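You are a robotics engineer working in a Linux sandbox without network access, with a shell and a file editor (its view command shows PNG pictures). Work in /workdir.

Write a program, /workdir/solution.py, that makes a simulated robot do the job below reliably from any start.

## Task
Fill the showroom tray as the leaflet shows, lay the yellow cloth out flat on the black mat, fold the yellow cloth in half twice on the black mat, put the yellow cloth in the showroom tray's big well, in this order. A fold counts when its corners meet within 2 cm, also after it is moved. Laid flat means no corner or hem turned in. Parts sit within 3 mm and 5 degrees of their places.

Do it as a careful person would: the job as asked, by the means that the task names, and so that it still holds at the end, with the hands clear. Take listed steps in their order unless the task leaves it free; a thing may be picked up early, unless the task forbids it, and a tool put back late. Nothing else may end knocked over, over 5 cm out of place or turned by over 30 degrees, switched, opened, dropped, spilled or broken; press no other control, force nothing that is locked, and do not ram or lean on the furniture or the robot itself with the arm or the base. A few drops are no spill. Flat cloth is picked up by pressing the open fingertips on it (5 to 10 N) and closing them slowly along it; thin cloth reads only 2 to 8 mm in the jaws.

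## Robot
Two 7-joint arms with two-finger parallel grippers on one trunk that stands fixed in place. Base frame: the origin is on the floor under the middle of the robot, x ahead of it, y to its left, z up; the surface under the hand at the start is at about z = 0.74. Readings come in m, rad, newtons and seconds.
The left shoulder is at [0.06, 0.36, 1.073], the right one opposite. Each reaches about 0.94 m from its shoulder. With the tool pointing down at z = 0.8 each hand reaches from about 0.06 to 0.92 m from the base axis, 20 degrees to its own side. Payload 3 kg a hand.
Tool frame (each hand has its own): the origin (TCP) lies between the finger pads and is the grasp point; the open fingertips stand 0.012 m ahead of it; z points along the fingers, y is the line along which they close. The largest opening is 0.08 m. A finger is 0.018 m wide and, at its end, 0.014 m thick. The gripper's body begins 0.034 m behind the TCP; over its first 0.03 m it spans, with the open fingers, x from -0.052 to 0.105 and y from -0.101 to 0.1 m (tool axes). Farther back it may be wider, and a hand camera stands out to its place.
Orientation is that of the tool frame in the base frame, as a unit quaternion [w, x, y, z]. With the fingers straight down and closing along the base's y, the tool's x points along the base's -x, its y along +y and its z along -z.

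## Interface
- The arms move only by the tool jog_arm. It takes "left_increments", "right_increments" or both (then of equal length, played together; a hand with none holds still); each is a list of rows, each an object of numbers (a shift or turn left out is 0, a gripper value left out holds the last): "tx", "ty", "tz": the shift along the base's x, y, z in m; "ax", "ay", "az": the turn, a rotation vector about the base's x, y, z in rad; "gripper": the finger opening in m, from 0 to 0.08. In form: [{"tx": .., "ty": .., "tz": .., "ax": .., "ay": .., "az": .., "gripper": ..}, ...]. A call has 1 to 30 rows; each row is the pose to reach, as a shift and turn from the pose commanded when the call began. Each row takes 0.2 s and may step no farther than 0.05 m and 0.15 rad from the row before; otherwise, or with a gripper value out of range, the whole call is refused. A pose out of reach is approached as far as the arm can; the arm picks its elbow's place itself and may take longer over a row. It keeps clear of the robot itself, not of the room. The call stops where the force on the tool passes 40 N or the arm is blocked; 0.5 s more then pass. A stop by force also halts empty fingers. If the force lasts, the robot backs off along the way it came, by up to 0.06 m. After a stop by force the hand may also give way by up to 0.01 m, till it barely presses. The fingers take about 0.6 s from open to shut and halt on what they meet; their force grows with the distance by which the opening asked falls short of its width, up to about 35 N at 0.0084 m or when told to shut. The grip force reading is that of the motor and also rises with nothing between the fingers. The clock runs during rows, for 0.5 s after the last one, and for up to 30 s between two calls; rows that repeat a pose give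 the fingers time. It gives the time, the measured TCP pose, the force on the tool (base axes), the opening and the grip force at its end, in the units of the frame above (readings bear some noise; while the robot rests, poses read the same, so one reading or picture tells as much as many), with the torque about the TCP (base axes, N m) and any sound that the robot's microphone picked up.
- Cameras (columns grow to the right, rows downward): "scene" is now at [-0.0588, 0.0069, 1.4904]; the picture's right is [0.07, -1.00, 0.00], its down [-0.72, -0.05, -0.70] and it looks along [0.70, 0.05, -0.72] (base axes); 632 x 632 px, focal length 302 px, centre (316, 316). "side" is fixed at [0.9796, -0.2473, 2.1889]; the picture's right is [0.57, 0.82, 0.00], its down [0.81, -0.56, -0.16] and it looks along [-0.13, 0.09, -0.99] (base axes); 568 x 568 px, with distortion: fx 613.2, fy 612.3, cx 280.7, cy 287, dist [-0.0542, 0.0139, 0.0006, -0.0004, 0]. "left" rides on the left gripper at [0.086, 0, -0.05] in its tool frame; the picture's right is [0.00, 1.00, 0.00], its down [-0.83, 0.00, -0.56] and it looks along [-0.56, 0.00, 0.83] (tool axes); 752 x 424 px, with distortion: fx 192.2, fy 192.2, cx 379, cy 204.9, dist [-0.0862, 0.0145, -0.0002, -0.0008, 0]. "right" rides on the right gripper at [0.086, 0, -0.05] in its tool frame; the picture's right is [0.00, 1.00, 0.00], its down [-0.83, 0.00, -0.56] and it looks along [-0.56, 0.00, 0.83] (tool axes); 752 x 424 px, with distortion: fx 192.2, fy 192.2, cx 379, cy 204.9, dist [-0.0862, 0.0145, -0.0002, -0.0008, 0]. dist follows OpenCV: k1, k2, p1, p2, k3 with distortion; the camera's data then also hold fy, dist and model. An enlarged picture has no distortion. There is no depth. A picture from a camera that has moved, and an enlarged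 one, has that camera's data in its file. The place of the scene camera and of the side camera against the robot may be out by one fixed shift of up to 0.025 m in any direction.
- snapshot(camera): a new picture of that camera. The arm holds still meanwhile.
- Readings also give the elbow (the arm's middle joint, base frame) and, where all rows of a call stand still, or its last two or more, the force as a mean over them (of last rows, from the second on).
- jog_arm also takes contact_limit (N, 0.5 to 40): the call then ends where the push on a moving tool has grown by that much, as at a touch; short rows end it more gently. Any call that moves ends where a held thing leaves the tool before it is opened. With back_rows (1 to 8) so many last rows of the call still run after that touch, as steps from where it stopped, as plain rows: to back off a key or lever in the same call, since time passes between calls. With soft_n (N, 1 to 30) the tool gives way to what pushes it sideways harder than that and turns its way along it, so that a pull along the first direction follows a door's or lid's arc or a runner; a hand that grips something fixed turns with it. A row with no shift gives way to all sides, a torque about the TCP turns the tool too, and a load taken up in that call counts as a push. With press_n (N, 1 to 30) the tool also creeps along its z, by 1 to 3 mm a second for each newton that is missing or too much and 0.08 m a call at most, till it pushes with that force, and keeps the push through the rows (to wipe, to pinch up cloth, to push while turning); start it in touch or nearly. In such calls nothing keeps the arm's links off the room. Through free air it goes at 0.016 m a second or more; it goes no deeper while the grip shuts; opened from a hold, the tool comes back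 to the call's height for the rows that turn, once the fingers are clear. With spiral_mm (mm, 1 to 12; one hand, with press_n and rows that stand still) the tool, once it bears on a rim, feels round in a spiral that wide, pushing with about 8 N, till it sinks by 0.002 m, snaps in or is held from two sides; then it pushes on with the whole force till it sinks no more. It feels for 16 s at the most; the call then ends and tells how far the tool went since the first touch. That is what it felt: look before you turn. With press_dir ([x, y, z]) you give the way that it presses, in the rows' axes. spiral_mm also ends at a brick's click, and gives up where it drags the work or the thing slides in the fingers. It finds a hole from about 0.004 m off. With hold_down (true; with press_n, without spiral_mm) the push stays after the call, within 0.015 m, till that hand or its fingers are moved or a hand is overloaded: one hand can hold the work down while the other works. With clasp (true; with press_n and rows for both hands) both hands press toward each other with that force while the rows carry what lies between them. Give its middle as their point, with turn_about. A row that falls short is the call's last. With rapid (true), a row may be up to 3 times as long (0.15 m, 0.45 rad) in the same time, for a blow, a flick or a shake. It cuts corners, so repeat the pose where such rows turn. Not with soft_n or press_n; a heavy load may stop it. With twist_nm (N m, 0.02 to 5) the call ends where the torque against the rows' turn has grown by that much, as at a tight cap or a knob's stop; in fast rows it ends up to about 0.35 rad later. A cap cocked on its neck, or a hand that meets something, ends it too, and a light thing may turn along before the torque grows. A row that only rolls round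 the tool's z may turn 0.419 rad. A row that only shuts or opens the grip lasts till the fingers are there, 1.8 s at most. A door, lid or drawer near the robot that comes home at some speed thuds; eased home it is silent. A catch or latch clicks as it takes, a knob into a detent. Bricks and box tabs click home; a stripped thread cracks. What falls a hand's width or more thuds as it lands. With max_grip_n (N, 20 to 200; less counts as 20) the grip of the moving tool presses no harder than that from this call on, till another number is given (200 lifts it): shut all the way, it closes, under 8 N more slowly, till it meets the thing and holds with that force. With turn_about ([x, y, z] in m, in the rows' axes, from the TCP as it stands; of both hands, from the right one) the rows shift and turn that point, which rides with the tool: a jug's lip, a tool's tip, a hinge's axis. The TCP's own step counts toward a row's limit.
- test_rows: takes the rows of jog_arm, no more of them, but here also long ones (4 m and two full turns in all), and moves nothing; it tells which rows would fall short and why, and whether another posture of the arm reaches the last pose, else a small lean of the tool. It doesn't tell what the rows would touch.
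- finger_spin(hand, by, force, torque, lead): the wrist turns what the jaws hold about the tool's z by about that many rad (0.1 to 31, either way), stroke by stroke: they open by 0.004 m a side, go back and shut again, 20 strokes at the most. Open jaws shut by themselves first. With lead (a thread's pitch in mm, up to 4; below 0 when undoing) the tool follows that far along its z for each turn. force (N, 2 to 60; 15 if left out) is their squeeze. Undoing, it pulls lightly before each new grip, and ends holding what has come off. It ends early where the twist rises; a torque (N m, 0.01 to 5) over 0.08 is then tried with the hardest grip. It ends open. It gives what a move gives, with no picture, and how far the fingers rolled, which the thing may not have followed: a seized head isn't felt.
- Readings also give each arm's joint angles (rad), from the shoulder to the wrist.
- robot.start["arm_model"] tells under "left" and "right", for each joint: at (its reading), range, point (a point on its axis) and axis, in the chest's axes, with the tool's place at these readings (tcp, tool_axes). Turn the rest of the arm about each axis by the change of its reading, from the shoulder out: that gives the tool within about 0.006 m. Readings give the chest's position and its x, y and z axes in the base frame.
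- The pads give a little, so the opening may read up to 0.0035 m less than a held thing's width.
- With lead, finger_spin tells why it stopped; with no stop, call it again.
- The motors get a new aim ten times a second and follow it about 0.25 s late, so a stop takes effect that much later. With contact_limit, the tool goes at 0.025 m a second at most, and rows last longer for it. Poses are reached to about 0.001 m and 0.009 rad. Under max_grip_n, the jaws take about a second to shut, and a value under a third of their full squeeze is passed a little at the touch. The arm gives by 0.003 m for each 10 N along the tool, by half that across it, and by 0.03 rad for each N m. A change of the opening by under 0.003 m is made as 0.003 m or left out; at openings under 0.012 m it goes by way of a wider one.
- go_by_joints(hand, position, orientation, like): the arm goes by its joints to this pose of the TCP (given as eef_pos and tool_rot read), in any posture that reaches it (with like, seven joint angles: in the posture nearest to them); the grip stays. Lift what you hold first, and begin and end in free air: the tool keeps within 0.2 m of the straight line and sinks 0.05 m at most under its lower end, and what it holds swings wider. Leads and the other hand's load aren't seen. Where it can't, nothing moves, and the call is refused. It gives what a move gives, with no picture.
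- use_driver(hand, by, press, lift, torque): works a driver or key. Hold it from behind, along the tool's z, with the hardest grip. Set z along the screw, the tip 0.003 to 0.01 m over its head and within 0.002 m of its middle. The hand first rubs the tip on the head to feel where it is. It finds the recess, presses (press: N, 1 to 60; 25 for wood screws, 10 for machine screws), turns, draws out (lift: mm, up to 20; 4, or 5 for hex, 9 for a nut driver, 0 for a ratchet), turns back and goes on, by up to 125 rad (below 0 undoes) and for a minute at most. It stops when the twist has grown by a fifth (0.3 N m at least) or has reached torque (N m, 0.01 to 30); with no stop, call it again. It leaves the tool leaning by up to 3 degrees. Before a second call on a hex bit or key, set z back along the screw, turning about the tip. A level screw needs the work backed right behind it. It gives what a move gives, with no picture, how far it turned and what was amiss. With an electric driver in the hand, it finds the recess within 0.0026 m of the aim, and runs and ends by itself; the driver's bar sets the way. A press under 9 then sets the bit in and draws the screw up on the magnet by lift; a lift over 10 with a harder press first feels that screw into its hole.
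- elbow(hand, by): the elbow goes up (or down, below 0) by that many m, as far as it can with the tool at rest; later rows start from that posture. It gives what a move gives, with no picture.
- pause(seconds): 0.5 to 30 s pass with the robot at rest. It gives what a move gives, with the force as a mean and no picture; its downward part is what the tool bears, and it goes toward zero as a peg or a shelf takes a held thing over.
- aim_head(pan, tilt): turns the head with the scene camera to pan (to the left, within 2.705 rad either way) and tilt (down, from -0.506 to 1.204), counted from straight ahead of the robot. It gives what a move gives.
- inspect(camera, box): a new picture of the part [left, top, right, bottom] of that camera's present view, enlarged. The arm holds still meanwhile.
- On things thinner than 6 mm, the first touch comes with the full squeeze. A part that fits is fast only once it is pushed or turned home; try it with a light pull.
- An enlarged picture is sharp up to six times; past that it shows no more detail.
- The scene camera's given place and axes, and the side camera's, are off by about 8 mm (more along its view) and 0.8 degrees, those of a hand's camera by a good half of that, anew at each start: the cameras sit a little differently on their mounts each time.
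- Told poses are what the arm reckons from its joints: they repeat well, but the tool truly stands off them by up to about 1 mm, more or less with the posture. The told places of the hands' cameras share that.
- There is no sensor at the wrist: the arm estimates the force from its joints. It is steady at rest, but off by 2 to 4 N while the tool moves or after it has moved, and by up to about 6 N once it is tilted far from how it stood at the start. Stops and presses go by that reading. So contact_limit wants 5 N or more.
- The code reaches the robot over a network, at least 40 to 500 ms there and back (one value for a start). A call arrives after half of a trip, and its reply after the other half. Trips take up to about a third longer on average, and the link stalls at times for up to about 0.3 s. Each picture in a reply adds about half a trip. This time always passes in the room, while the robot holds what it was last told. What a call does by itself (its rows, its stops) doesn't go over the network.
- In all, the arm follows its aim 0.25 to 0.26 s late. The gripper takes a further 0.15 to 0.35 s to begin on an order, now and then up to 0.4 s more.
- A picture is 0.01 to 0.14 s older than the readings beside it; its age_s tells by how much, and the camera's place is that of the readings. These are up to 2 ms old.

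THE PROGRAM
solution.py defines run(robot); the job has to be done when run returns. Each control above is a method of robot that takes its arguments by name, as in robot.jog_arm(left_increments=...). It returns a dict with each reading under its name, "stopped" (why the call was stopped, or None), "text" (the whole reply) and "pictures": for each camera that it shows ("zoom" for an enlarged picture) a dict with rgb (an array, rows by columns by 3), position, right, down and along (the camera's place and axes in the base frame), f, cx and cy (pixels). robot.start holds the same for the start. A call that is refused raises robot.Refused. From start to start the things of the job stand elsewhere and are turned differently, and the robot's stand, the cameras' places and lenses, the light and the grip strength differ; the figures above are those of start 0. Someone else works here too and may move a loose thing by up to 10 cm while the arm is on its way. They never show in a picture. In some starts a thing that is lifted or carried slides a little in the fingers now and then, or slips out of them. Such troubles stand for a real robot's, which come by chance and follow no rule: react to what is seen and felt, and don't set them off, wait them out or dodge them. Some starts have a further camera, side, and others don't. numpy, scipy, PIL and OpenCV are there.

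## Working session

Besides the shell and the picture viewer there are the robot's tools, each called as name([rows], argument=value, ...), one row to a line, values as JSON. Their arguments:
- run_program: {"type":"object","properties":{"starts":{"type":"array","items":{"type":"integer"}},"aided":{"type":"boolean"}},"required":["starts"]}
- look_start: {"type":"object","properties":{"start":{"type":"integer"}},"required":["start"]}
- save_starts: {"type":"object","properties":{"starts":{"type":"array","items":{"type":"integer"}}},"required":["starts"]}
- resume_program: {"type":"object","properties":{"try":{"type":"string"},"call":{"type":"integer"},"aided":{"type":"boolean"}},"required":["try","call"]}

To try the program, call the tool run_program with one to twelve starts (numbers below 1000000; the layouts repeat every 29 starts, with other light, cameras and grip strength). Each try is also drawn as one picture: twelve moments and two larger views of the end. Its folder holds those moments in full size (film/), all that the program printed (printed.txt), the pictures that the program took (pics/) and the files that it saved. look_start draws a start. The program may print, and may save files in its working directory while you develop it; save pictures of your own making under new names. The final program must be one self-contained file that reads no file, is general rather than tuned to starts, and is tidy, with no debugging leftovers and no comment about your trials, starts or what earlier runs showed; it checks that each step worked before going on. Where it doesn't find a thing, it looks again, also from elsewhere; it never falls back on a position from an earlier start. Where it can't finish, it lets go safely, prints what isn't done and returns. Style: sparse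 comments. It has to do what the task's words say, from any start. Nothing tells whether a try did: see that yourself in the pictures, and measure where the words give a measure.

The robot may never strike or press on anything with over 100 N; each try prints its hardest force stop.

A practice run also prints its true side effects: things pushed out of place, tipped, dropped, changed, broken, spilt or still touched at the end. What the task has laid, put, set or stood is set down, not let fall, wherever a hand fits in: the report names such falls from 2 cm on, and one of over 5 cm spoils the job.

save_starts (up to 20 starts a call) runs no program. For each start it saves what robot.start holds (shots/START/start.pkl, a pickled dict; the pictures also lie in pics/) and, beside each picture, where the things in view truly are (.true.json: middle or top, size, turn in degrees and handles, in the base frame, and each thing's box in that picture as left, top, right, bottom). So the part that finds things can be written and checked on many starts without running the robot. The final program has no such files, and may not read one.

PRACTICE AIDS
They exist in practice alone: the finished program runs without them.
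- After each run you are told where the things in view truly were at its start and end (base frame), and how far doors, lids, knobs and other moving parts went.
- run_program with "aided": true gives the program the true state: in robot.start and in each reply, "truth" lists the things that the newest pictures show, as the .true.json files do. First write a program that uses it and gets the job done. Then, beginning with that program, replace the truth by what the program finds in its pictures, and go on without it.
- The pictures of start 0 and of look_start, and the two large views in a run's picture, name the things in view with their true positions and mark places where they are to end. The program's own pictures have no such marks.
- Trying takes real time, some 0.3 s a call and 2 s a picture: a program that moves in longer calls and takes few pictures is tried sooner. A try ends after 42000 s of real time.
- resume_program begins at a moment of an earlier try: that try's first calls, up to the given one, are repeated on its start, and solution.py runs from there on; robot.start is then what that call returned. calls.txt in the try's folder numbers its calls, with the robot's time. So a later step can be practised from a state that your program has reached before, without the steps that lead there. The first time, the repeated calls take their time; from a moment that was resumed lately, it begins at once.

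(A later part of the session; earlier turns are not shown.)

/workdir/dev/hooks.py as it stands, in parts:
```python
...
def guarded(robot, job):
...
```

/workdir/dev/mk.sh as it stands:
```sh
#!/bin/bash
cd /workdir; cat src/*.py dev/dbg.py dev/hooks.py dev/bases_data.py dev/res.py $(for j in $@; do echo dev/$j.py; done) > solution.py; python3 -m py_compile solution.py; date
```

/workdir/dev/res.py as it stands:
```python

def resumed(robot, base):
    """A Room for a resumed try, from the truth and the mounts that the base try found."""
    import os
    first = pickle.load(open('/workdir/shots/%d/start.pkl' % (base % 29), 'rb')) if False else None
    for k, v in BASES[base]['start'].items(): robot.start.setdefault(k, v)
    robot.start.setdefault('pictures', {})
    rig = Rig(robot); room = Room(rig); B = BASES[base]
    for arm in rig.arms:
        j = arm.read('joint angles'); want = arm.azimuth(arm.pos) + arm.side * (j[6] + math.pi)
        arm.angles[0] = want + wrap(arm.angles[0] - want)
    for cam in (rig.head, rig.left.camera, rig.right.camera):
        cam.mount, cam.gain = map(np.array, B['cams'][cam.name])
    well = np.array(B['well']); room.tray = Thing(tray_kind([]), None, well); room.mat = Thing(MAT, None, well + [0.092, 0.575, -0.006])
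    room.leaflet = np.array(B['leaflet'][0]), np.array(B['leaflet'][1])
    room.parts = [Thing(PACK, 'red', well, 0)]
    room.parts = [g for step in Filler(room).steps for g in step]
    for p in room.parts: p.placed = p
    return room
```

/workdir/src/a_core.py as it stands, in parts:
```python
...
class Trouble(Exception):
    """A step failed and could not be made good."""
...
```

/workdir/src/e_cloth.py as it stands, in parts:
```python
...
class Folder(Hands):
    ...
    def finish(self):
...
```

```bash
cd /workdir && cat src/a_core.py; cat dev/dbg.py dev/hooks.py dev/u3.py dev/s.py dev/r.sh
```

```text
"""Fill the showroom tray, lay the cloth flat, fold it twice and put it in the big well."""
import collections
import copy
import itertools
import math

import cv2
import numpy as np
from scipy import ndimage, optimize
from scipy.spatial.transform import Rotation

UP = np.array([0.0, 0.0, 1.0])
TIP = 0.012


class Trouble(Exception):
    """A step failed and could not be made good."""


def norm(v):
    return float(np.linalg.norm(v))


def unit(v):
    return np.asarray(v, float) / max(norm(v), 1e-12)


def wrap(a, period=2 * math.pi):
    return (a + period / 2) % period - period / 2


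def heading(v):
    return math.atan2(v[1], v[0])


def along(a):
    return np.array([math.cos(a), math.sin(a)])


def perp(v):
    return np.array([-v[1], v[0]])


def at(xy, z):
    return np.array([xy[0], xy[1], z], float)


def lattice(*axes):
    return np.array(list(itertools.product(*axes)), float)


def rot_z(a):
    c, s = math.cos(a), math.sin(a)
    return np.array([[c, -s, 0], [s, c, 0], [0, 0, 1.0]])


def rot_vec(v):
    return cv2.Rodrigues(np.asarray(v, float))[0]


def tool_rot(angles):
    """Yaw of the camera side, pitch of the fingers toward that side, roll along the jaws."""
    euler = np.reshape(angles, (-1, 3)) * [1, -1, 1] + [0, 0, math.pi]
    return Rotation.from_euler('ZYX', euler).as_matrix().reshape(*np.shape(angles), 3)


def row_count(change, speed):
    return max(1, math.ceil(max(norm(change[:3]) / (0.2 * speed), np.abs(change[3:]).sum() / 0.135)))


def moved(pose, shift, up=0.0):
    return pose + np.r_[shift, up, 0, 0, 0]


def raised(pose, by):
    return moved(pose, (0, 0), by)


def level(pose, z):
    return raised(pose, z - pose[2])


def tool_angles(rot, near_yaw):
    yaw = math.atan2(rot[1, 0], rot[0, 0])
    return np.array([near_yaw + wrap(yaw - near_yaw), math.asin(np.clip(rot[2, 0], -1, 1)),
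                     math.atan2(-rot[2, 1], -rot[2, 2])])


# ---------------------------------------------------------------- arms

class Arm:
    def __init__(self, rig, name):
        self.rig, self.name = rig, name
        self.side = 1 if name == 'left' else -1
        model = rig.robot.start['arm_model'][name]
        points = np.array(model['point'])
        self.shoulder = points[0] + rig.robot.start['chest position']
        self.stretch = norm(points[3] - points[0]) + norm(points[4] - points[3])
        tool_z = np.array(model['tool_axes'])[:, 2]
        hand = np.array(model['tcp']) - points[5]
        self.hand_length = abs(float(hand @ tool_z))
        self.hand_offset = math.sqrt(hand @ hand - self.hand_length ** 2)
        self.angles = np.array([self.side * math.pi, 0, 0])
        self.opening = 0.08

    def read(self, key):
        return self.rig.last[f'{self.name}_{key}']

    @property
    def pos(self):
        return np.array(self.read('eef_pos'))

    @property
    def rot(self):
        w, x, y, z = self.read('tool_rot')
        return Rotation.from_quat([x, y, z, w]).as_matrix()

    @property
    def width(self):
        return self.read('grip_width')

    @property
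    def pose(self):
        return np.r_[self.pos, self.angles]

    @property
    def lost(self):
        """Whether the last move ended because the held thing left this hand."""
        reason = self.rig.last['stopped'] or ''
        return 'left the tool' in reason and f'{self.name} hand' in reason

    def azimuth(self, p):
        out = np.asarray(p)[..., :2] - self.shoulder[:2]
        return np.arctan2(out[..., 1], out[..., 0])

    def wrist(self, poses):
        axis = tool_rot(poses[..., 3:])[..., 2]
        back = poses[..., :3] - self.hand_length * axis
        out = back - self.shoulder
        out = out - (out * axis).sum(-1, keepdims=True) * axis
        return back - self.hand_offset * out / np.linalg.norm(out, axis=-1, keepdims=True)

    def slack(self, poses):
        """Reach to spare at these poses (position and angles), in m; below 0 also past the wrist's range."""
        poses = np.asarray(poses, float)
        turn = self.side * (poses[..., 3] - self.azimuth(poses))
        spare = self.stretch - np.linalg.norm(self.wrist(poses) - self.shoulder, axis=-1)
        return np.where((turn < -0.35) | (turn > 5.0), -1.0, spare)

    def unwrap(self, poses):
        """The same poses, their yaws turned into the wrist's range."""
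        poses = np.array(poses, float)
        azimuth = self.azimuth(poses)
        poses[..., 3] = azimuth + self.side * ((self.side * (poses[..., 3] - azimuth) + 0.8) % (2 * math.pi) - 0.8)
        return poses

    def settle(self, pose):
        """Go to a pose in free air by the joints, into the plain elbow-up posture."""
        p, angles, azimuth = pose[:3], pose[3:], self.azimuth(pose)
        x, y, z, w = Rotation.from_matrix(tool_rot(angles)).as_quat()
        like = [-self.side * azimuth, 0.6, 0, 1.6, 0, 1.0, self.side * (angles[0] - azimuth) - math.pi]
        reply = self.rig.robot.go_by_joints(hand=self.name, position=[float(v) for v in p],
                                            orientation=[w, x, y, z], like=[float(v) for v in like])
        self.angles = np.array(angles, float)
        self.rig.note(reply)

    def go(self, *stops, **options):
        return self.rig.go({self: stops}, **options)

    def grip(self, opening, rows=3, **options):
        self.opening = opening
        return self.rig.jog({self: [{'gripper': opening}] * rows}, **options)


class Rig:
    def __init__(self, robot):
        self.robot = robot
        self.last = robot.start
        self.left, self.right = Arm(self, 'left'), Arm(self, 'right')
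        self.arms = (self.left, self.right)
        self.note(robot.start)
        self.head = Camera(self, 'scene')
        for arm in self.arms:
            arm.camera = Camera(self, arm.name, arm)

    def note(self, reply):
        self.last = reply
        for arm in self.arms:
            arm.angles = tool_angles(arm.rot, arm.angles[0])
        return reply

    def other(self, arm):
        return self.left if arm is self.right else self.right

    def jog(self, rows, **options):
        return self.note(self.robot.jog_arm(**{f'{a.name}_increments': r for a, r in rows.items()}, **options))

    def pause(self, seconds):
        self.note(self.robot.pause(seconds=seconds))

    def go(self, stops, speed=0.22, opening=None, **options):
        """Move each arm through its poses, in step with the other; tell whether they got there."""
        for arm in stops:
            if arm.read('elbow')[2] < arm.shoulder[2] - 0.1:
                self.note(self.robot.elbow(hand=arm.name, by=0.25))
        path = {arm: [arm.pose] for arm in stops}
        for ends in zip(*stops.values()):
            count = max(row_count(end - path[arm][-1], speed) for arm, end in zip(stops, ends))
            for arm, end in zip(stops, ends):
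                path[arm] += list(np.linspace(path[arm][-1], end, count + 1)[1:])
        total = len(next(iter(path.values()))) - 1
        done = 0
        while done < total:
            count = min(30, total - done)
            while any(abs(path[a][done + k][3] - path[a][done][3]) > 2.6 for a in path for k in range(count + 1)):
                count -= 1
            rows = {arm: self.rows(arm, path[arm][done:done + count + 1], opening) for arm in path}
            reply = self.jog(rows, **options)
            if reply['stopped'] or 'out of reach' in reply['text']:
                return False
            done += count
        return True

    @staticmethod
    def rows(arm, poses, opening):
        p0, r0 = arm.pos, arm.rot
        shift_lag = poses[0][:3] - p0
        turn_lag = Rotation.from_matrix(tool_rot(poses[0][3:]) @ r0.T).as_rotvec()
        if opening is not None:
            arm.opening = opening
        rows = []
        for k, pose in enumerate(poses[1:], 1):
            caught = min(1.0, k * 0.004 / max(norm(shift_lag), 1e-9), k * 0.01 / max(norm(turn_lag), 1e-9))
            shift = pose[:3] - p0 - (1 - caught) * shift_lag
            turn = Rotation.from_matrix(tool_rot(pose[3:]) @ r0.T @ rot_vec((caught - 1) * turn_lag)).as_rotvec()
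            row = dict(zip(('tx', 'ty', 'tz', 'ax', 'ay', 'az'), map(float, np.r_[shift, turn])))
            if opening is not None:
                row['gripper'] = float(opening)
            rows.append(row)
        return rows


# ---------------------------------------------------------------- cameras

class View:
    """One picture; its camera's told place is corrected by that camera's mount error."""

    def __init__(self, data, camera):
        self.rgb, self.camera = data['rgb'], camera
        self.told_pos = np.array(data['position'], float)
        u, _, vt = np.linalg.svd(np.array([data['right'], data['down'], data['along']], float).T)
        self.told_rot = u @ vt
        self.focal = np.array([data['f'], data.get('fy', data['f'])])
        self.centre = np.array([data['cx'], data['cy']]) - 0.5
        self.dist = np.array(data['dist'], float) if 'dist' in data else None
        self.size = np.array(self.rgb.shape[1::-1])
        self.hands = {arm.name: (arm.pos, arm.rot, arm.width) for arm in camera.rig.arms}
        self.tints = {}

    def pose(self):
        mount = self.camera.mount
        return self.told_pos + self.told_rot @ mount[:3], self.told_rot @ rot_vec(mount[3:])

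    @property
    def eye(self):
        return self.pose()[0]

    def project(self, points):
        pos, rot = self.pose()
        q = (np.asarray(points, float) - pos) @ rot
        xy = q[..., :2] / np.maximum(q[..., 2:], 1e-3)
        if self.dist is not None:
            k1, k2, p1, p2, k3 = self.dist
            x, y = xy[..., 0], xy[..., 1]
            r2 = x * x + y * y
            k = 1 + r2 * (k1 + r2 * (k2 + r2 * k3))
            xy = np.stack([x * k + 2 * p1 * x * y + p2 * (r2 + 2 * x * x),
                           y * k + p1 * (r2 + 2 * y * y) + 2 * p2 * x * y], -1)
        return xy * self.focal + self.centre

    def rays(self, pixels):
        pixels = np.asarray(pixels, float)
        xy = ((pixels - self.centre) / self.focal).reshape(-1, 1, 2)
        if self.dist is not None:
            xy = cv2.undistortPointsIter(xy, np.eye(3), self.dist, None, None,
                                         (cv2.TERM_CRITERIA_COUNT, 30, 0))
        return (np.c_[xy.reshape(-1, 2), np.ones(len(xy))] @ self.pose()[1].T).reshape(*pixels.shape[:-1], 3)

    def on_plane(self, pixels, z):
        pos, rays = self.eye, self.rays(pixels)
        return pos + rays * (z - pos[2]) / rays[..., 2:]

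    def sees(self, pixels, margin=0):
        return np.all((pixels >= margin) & (pixels <= self.size - 1 - margin), -1)


class Camera:
    def __init__(self, rig, name, arm=None):
        self.rig, self.name, self.arm = rig, name, arm
        self.mount = np.zeros(6)
        self.gain = np.ones(3)
        pictures = rig.robot.start['pictures']
        self.whole = View(pictures[name], self) if name in pictures else None

    def snap(self):
        self.whole = View(self.rig.robot.snapshot(camera=self.name)['pictures'][self.name], self)
        return self.whole

    def expected(self):
        """The last whole view, moved to where the camera is now."""
        view = copy.copy(self.whole or self.snap())
        if self.arm:
            pos, rot, _ = view.hands[self.name]
            turn = self.arm.rot @ rot.T
            view.told_pos, view.told_rot = self.arm.pos + turn @ (view.told_pos - pos), turn @ view.told_rot
        return view

    def zoom(self, points):
        """An enlarged picture that holds these points."""
        view = self.expected()
        pixels = np.clip(view.project(np.reshape(points, (-1, 3))), 0, view.size)
        half = np.maximum(np.ptp(pixels, axis=0) / 2, view.size / 14)
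        middle = np.clip((pixels.max(0) + pixels.min(0)) / 2, view.size / 14, view.size * 13 / 14)
        box = np.r_[np.maximum(middle - half, 0), np.minimum(middle + half, view.size)]
        reply = self.rig.robot.inspect(camera=self.name, box=[int(v) for v in box])
        return View(reply['pictures']['zoom'], self)


def cube(centre, half):
    return np.asarray(centre) + np.array(list(itertools.product((-1, 1), repeat=3))) * half


# ---- practice helpers
import pickle
np.set_printoptions(precision=4, suppress=True, linewidth=170)
def truth(reply, name):
    return [t for t in reply.get('truth', []) if name in t['name']]
def say(tag, arm):
    print(tag, arm.rig.last['time_s'], arm.pos, np.round(arm.angles, 2), 'F', arm.read('ft_force'), 'w', arm.width, arm.rig.last['stopped'])
class Spy:
    """Keeps the newest truth."""
    def __init__(s, robot):
        s._r = robot; s.cloth = None; s.things = []; s.t = 0
        s._see(robot.start)
    def _see(s, r):
        if isinstance(r, dict) and r.get('time_s'): s.t = r['time_s']
        if isinstance(r, dict) and r.get('truth') and r.get('pictures'):
            s.things = r['truth']
            c = truth(r, 'cloth')
            if c: s.cloth = c[0]
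    def __getattr__(s, k):
        v = getattr(s._r, k)
        if k in ('start', 'Refused'): return v
        def f(**kw):
            r = v(**kw); s._see(r)
            if k in ('jog_arm', 'go_by_joints', 'elbow'):
                ex = [l for l in r['text'].split('\n') if not l.startswith(('left_', 'right_', 'time_s', 'chest', 'head pan', 'left joints allow', 'right joints allow', 'stops so far', 'hardest press'))]
                if ex: print('   [%s]' % r['time_s'], ' | '.join(ex)[:300])
            return r
        return f
    def own(s): return np.array(s.cloth['own_corners'])
    def tell(s, tag): print(tag, s.cloth['own_corners'], s.cloth['lies_open'], s.cloth['top_z'])
def pack_view(v, things=None):
    d = {k: x for k, x in vars(v).items() if k not in ('camera', 'tints', 'rgb', 'hidden')}
    d['png'] = cv2.imencode('.png', v.rgb)[1]; d['name'] = v.camera.name; d['mount'] = v.camera.mount.copy(); d['gain'] = v.camera.gain.copy(); d['things'] = things
    return d

VIEWS = []; SPY = []
def _hook(name):
    plain = getattr(Camera, name)
    def f(self, *a, **k):
        v = plain(self, *a, **k)
        import inspect as _i
        VIEWS.append((_i.stack()[1].function + '/' + _i.stack()[2].function + '@%.0f' % SPY[0].t, pack_view(v, SPY[0].things)))
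        return v
    setattr(Camera, name, f)
_hook('snap'); _hook('zoom')
def true_of(part):
    c = [t for t in SPY[0].things if t['name'].endswith(part.kind.name) and (part.colour not in ORDER or t['name'].startswith(part.colour))]
    return min(c, key=lambda t: norm(np.array(t['centre']) - part.pos)) if c else None
def vs(part):
    t = true_of(part)
    if not t: return 'no truth s%.2f' % part.support
    return 'err %s yaw %.0f tilt %.0f/%s s%.2f' % (np.round((part.pos - t['centre']) * 1000, 1), 0 if part.kind.round else math.degrees(wrap(part.yaw - math.radians(t['yaw']))), math.degrees(math.acos(min(1, part.rot[2, 2]))), t.get('tilt'), part.support)
def note(tag, *a):
    t = '%.0f' % SPY[0].t
    if tag == 'move':
        m = a[0]
        print(t, 'MOVE', m.arm.name, m.part, m.part.pos[:2], 'yaw %.1f' % m.hands[0][1][3], 'pitch', m.hands[0][1][4], m.hands[1][1][4], '->', m.hands[1][1][:4])
    elif tag == 'in hand':
        print(t, '  hand: shift', np.round((a[1].pos - a[0].pos) @ a[2].rot * 1000, 1), vs(a[1]), 'w', a[2].width, 'TRUE slide', true_of(a[0]) and np.round((true_of(a[0])['centre'] - a[0].pos) * 1000))
    elif tag == 'tray':
        w = [x for x in SPY[0].things if 'well' in x['name']]
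        print(t, '  TRAY seen-old', np.round((a[0].pos - a[1].pos) * 1000, 1), 'yaw', round(a[0].yaw, 4), round(a[1].yaw, 4), 's%.2f' % a[0].support, 'seen-true', w and np.round((a[0].pos - w[0]['top']) * 1000, 1))
    elif tag == 'check':
        print(t, '  check', a[0], np.round(np.array(mismatch(*a)) * [1000, 57], 1), vs(a[0]))
    elif tag == 'set down':
        tr = true_of(a[0])
        print(t, '  down:', np.round(np.array(a[2]) * [1000, 57], 1), vs(a[0]), 'true-goal', tr and np.round((tr['centre'] - a[1].pos) * 1000, 1), tr and tr['yaw'])
    else:
        print(t, ' ', tag, *a)
def guarded(robot, job):
    import sys, traceback
    robot = Spy(robot); SPY.append(robot); out = sys.stdout; sys.stdout = open('log.txt', 'w', buffering=1); end = 'ok'
    try:
        end = job(robot)
    except Exception as e:
        traceback.print_exc(file=sys.stdout); end = repr(e)[:200]
    sys.stdout = out; print(end)
    pickle.dump(VIEWS, open('views.pkl', 'wb'))
SHOTS = []
def shot(tag, room, c=None):
    c = room.mat.pos * [1, 0.5, 1] + [0, 0, 0.08] if c is None else c
    v = room.rig.head.zoom(cube(c, [0.2, 0.3, 0.14])); im = v.rgb[..., ::-1].copy()
    cv2.putText(im, '%s %.0f' % (tag, SPY[0].t), (5, 30), 0, 1.0, (0, 0, 255), 2); SHOTS.append(im); sheet()
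    print('%.0f' % SPY[0].t, tag, np.round(SPY[0].own() * 1000).astype(int).tolist(), SPY[0].cloth['lies_open'], 'w', [a.width for a in room.rig.arms])
def top(tag, o, v=None):
    v = v or LAST[0]; c = o.middle; g = mesh(c - 0.22, c + 0.22, 0.0007)[::-1, ::-1]
    im = sample(v.rgb, v.project(np.dstack([g, np.full(g.shape[:2], 0.744)])))[..., ::-1].copy()
    f = lambda p: (int((c[1] + 0.22 - p[1]) / 0.0007), int((c[0] + 0.22 - p[0]) / 0.0007))
    for t in o.tips: cv2.line(im, f(t.pos), f(t.pos - 0.015 * t.inward), (0, 0, 255), 2); cv2.putText(im, '%.0f' % (t.merit * 10), f(t.pos - 0.025 * t.inward), 0, 0.7, (0, 0, 255), 2)
    for k, p in enumerate(SPY[0].own()): cv2.circle(im, f(p), 7, (255, 0, 0), 2)
    cv2.putText(im, '%s %.0f%%' % (tag, 100 * o.area / 0.0729), (5, 30), 0, 1.0, (0, 0, 255), 2); SHOTS.append(im); sheet()
LAST = [None]
_oi = Outline.__init__
def _oi2(self, view, *a, **k): LAST[0] = view; _oi(self, view, *a, **k)
Outline.__init__ = _oi2
def sheet(w=250, cols=6):
    ims = []
    for i in SHOTS:
        k = w / max(i.shape[:2]); i = cv2.resize(i, None, fx=k, fy=k, interpolation=cv2.INTER_AREA)[:w, :w]
        ims.append(cv2.copyMakeBorder(i, 0, w - i.shape[0], 0, w - i.shape[1], 0))
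    ims += [0 * ims[0]] * (-len(ims) % cols)
    cv2.imwrite('sheet.png', np.vstack([np.hstack(ims[k:k + cols]) for k in range(0, len(ims), cols)]))

def trace2(tag, F):
    c = SPY[0].own().mean(0) if False else at(F.grips([a for a in F.rig.arms if a.opening < 0.05] or [F.rig.right])[0], (F.rig.left.pos[2] + 0.74) / 2)
    v = F.rig.head.zoom(cube(c, [0.1, 0.16, 0.12])); im = v.rgb[..., ::-1].copy()
    cv2.putText(im, '%s %.0f' % (tag, SPY[0].t), (5, 30), 0, 1.0, (0, 0, 255), 2); SHOTS.append(im)
    SHOTS.append(F.rig.right.camera.snap().rgb[100:, 214:538, ::-1].copy()); sheet(230, 8)
    print('%.0f' % SPY[0].t, '  ', tag, np.round(SPY[0].own() * 1000).astype(int).tolist(), gaps4())
_carry = Folder.carry; ON = [1]
def _carry2(self, grips, *a, **k):
    r = _carry(self, grips, *a, **k); ON[0] and SPY[0].t > 832 and trace2('c', self); return r
Folder.carry = _carry2
def lay_test(self, grips, corner, length):
    start = np.maximum(self.room.mat.pos[:2] - MAT.half[:2] + [0.035, 0.14], 0.14); arm = self.rig.right
    V = {'z': [(-0.04, 0.26, 0), (0, 0.232, 0), (0.1, 0.187, 0), (0.17, 0.12, 0)],
         'shallow': [(-0.14, 0.27, 0), (-0.14, 0.19, 0), (0.1, 0.187, 0), (0.17, 0.12, 0)],
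         'mid': [(-0.14, 0.27, 0), (-0.14, 0.11, 0), (0.17, 0.12, 0)],
         'deep': [(-0.14, 0.27, 0), (-0.14, 0.035, 0), (0.08, 0.035, -0.2), (0.17, 0.12, 0)]}
    for name, h in (('z', -0.33), ('z', -0.33), ('shallow', -0.33), ('deep', -0.33), ('z', -0.33)):
        way = along(h); s = start
        if not self.follow(self.turned(grips, h - heading(length)), s, way, *[(0.05, 0.27, 0)][ON[0]:], *V[name]): raise Trouble('lost')
        ON[0] or trace2(name, self); ON[0] = 0
    raise Trouble('end')
Folder.fold_again = lay_test
def _no(self, *a): raise Trouble('undone')
Folder.spread = Folder.fetch = Folder.move = _no
def job(robot):
    room = resumed(robot, 150); F = Folder(room); F.where = F.home; LIMIT[0] = 7
    F.finish(); return 'done'
def run(robot): guarded(robot, job)
# compact summary of a batch: one token per look
import sys, re, glob
for r in sorted(glob.glob('runs/%s_*' % sys.argv[1])):
    if len(sys.argv) > 2 and not any(r.endswith('start' + s) for s in sys.argv[2:]): continue
    L = open(r + '/log.txt').read().split('\n'); out = []
    k = next((i for i, l in enumerate(L) if 'TRAY FILLED' in l), None)
    print('==', r[5:], sum('MOVE' in l for l in L), 'moves', L[k] if k is not None else '')
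    for l in L[(k or -1) + 1:]:
        m = re.match(r'(\d+) LOOK f(\d) (\d+)% at \[\s*(-?\d+)\s+(-?\d+)\].*gaps \[(.*?)\]', l)
        if m:
            g = list(map(int, m[6].split()))
            out.append('[%s: %s,%s gap %d]' % (m[1], m[4], m[5], max(g)) if m[2] != '0' else m[3] + '%')
        elif ' > ' in l and 'spread' not in l: out.append(l.split('>')[1].split()[0].replace('fold_', 'F') + ('@' + l.split()[0] if 'fold_once' in l else ''))
        elif 'carry failed' in l: out.append('LOST' if 'left the tool' in l else 'CARRYFAIL(' + l[:110] + ')')
        elif l.startswith('   [') and 'as much as was asked' not in l and 'left the tool' not in l: out.append('<' + l.strip()[:110] + '>')
        elif 'Trouble' in l or 'Error' in l: out.append(l.strip()[:100])
        elif re.match(r'\d+ +(MARK|layers|neat)', l): out.append('{' + ' '.join(l.split()[1:]) + '}')
    print(' '.join(out))
#!/bin/bash
cd /workdir; date; r=$(ls -d runs/* | tail -1); echo $r; grep -v 'as much as was asked' $r/log.txt | cut -c1-420; tail -n 1 $r/calls.txt; cp $r/sheet.png tmp/m1.png
```

```bash
cd /workdir && sed -n 272,288p src/e_cloth.py; cat > dev/u4.py <<'EOF'

def _no(self, *a): raise Trouble('undone')
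Folder.spread = Folder.fetch = _no
def job(robot):
    room = resumed(robot, 150); F = Folder(room); F.where = F.home; LIMIT[0] = 7
    F.finish(); return 'done'
def run(robot): guarded(robot, job)
EOF
dev/mk.sh m_cloth u4
```

```text
            note('open', self)
            if self.holds(arm):
                return True
        arm.grip(0.08)
        arm.go(*[pose for pose in way_in[-2::-1] if pose[2] > arm.pos[2] - 0.02], speed=0.12)
        return False

    def hoist(self, arms, rise, aside=0.0):
        """Lift the clamped cloth, and turn the right hand's fingers down on the way; tell the held middle and the grips."""
        (middle, grips), right = self.grips(arms), self.rig.right
        for ahead, up, tilt in ((0.01, 0.05, 1), (0.06, 0.12, 0.5), (0.1, rise, 0)):
            grips[right] = grips[right][0], tool_angles(rot_vec(tilt * LEVEL) @ tool_rot(CLAMP), CLAMP[0])
            if not self.carry(grips, middle + [ahead, aside * (1 - tilt) ** 3], up, speed=0.07):
                return middle, None
        return middle, grips

    def unclamp(self, arms, way):
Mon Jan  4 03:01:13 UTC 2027
```

resume_program(try="082_start150", call=359, aided=true)

```text
start 150: the program ran to its end; ended at 998 s after 83 calls; force stops 0; side effects: none; picture: runs/087_start150/film.png
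truly, at the start (base frame, m): small cleaner bottle middle [0.69, 0.039, 0.78], turned -2.0 degrees; round watch charger middle [0.572, -0.066, 0.746], turned 121.0 degrees; green watch head middle [0.74, -0.127, 0.745], turned -86.0 degrees; green strap pack middle [0.686, -0.083, 0.772], turned 87.0 degrees; round watch charger middle [0.682, -0.016, 0.746], turned 125.0 degrees; purple watch head middle [0.629, -0.125, 0.745], turned 177.0 degrees; purple strap pack middle [0.841, 0.002, 0.772], turned -88.0 degrees; round watch charger middle [0.62, 0.021, 0.746], turned -17.0 degrees; orange watch head middle [0.558, -0.137, 0.745], turned -86.0 degrees; orange strap pack middle [0.775, -0.001, 0.772], turned 31.0 degrees; round watch charger middle [0.559, 0.064, 0.746], turned -28.0 degrees; red watch head middle [0.876, -0.127, 0.745], turned 87.0 degrees; red strap pack middle [0.812, -0.113, 0.772], turned 106.0 degrees; yellow cloth middle [0.713, 0.288, 0.758], its own corners [[0.732, 0.367, 0.743], [0.719, 0.275, 0.743], [0.65, 0.158, 0.743], [0.661, 0.35, 0.755]], 30% lying open; black mat top [0.73, 0.29, 0.742], turned -90.0 degrees; showroom tray's big well top [0.638, -0.285, 0.748], turned -90.0 degrees
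truly, at the end (base frame, m): small cleaner bottle middle [0.848, -0.425, 0.788], turned -2.0 degrees; round watch charger middle [0.849, -0.225, 0.754], turned 122.0 degrees; green watch head middle [0.77, -0.232, 0.753], turned -90.0 degrees; green strap pack middle [0.574, -0.42, 0.78], turned 90.0 degrees; round watch charger middle [0.848, -0.375, 0.754], turned 125.0 degrees; purple watch head middle [0.769, -0.294, 0.753], turned -90.0 degrees; purple strap pack middle [0.618, -0.42, 0.78], turned -90.0 degrees; round watch charger middle [0.848, -0.325, 0.754], turned -32.0 degrees; orange watch head middle [0.77, -0.355, 0.753], turned -90.0 degrees; orange strap pack middle [0.663, -0.42, 0.78], turned 90.0 degrees; round watch charger middle [0.848, -0.275, 0.754], turned -28.0 degrees; red watch head middle [0.77, -0.418, 0.753], turned -90.0 degrees; red strap pack middle [0.705, -0.42, 0.78], turned 90.0 degrees; yellow cloth middle [0.65, -0.283, 0.751], its own corners [[0.722, -0.231, 0.752], [0.722, -0.239, 0.761], [0.72, -0.231, 0.761], [0.722, -0.231, 0.757]], 26% lying open; black mat top [0.73, 0.29, 0.742], turned -90.0 degrees; showroom tray's big well top [0.638, -0.285, 0.748], turned -90.0 degrees
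done
```

```bash
cd /workdir && dev/r.sh
```

```text
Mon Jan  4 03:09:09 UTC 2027
runs/087_start150
766 LOOK f0 105% at [702 257] sides [271 270 277 272] diag [382 389] dent 2 bulge 5 | open 0.98 gaps [271 269 267 271 387 376] top 0.757
766  > fold_once
    pinched 0.0018 0.002 | 6:6.7/0.3,5.9/0.4
    corner [475. 114.] expected [475. 114.] [[482, 118, 725], [666, -81, 745], [673, -83, 743], [484, 113, 721]]
866  > fold_again [-0.061 -0.036] [ 0.707 -0.707]
    corner [625. 317.] expected [631. 306.] [[675, 169, 881], [580, 187, 743], [577, 189, 744], [678, 162, 881]]
    corner [577. 189.] expected [587. 178.] [[674, 169, 882], [580, 187, 743], [577, 189, 744], [677, 162, 881]]
882   turn -0.3470800471765477 [-0.0612 -0.0358]
905 LOOK f2 28% at [666 226] sides [140 142 140 137] diag [196 199] dent 1 bulge 5 | open 0.27 gaps [12  5  6  6 11  7] top 0.767 [[581, 190, 755], [580, 187, 743], [577, 190, 745], [579, 188, 750]]
905  > shove
937 LOOK f2 27% at [562 249] sides [137 142 133 132] diag [190 195] dent 2 bulge 8 | open 0.26 gaps [19  6 12  6 17 14] top 0.763 [[474, 222, 732], [484, 218, 716], [481, 223, 716], [474, 221, 726]]
937  > stow
937   stow [0.504  0.2465] [-0.7854 -0.2     0.    ]
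998 LOOK f2 27% at [ 647 -284] sides [136 138 139 132] diag [189 196] dent 1 bulge 6 | open 0.26 gaps [12  8  4  5  9  9] top 0.762 [[722, -231, 752], [722, -239, 761], [720, -231, 761], [722, -231, 757]]
442 998.0 s inspect
```

View /workdir/tmp/m1.png

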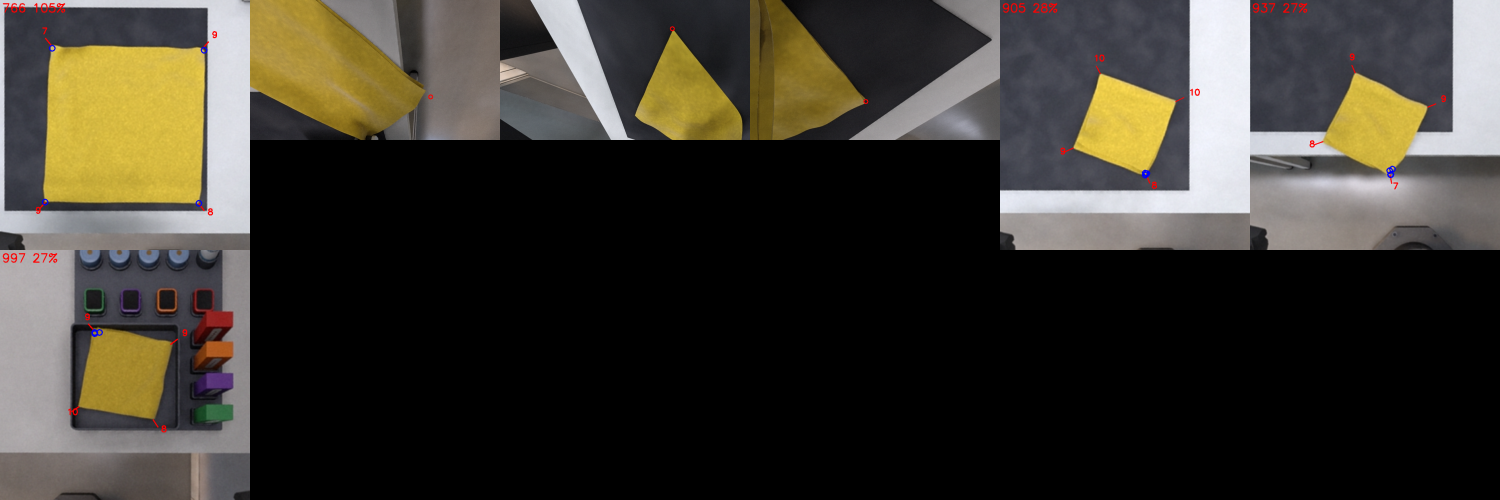

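```bash
cd /workdir && cp -r src dev/src_087 && dev/mk.sh m_cloth k2
```

```text
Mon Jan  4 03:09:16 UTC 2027
```

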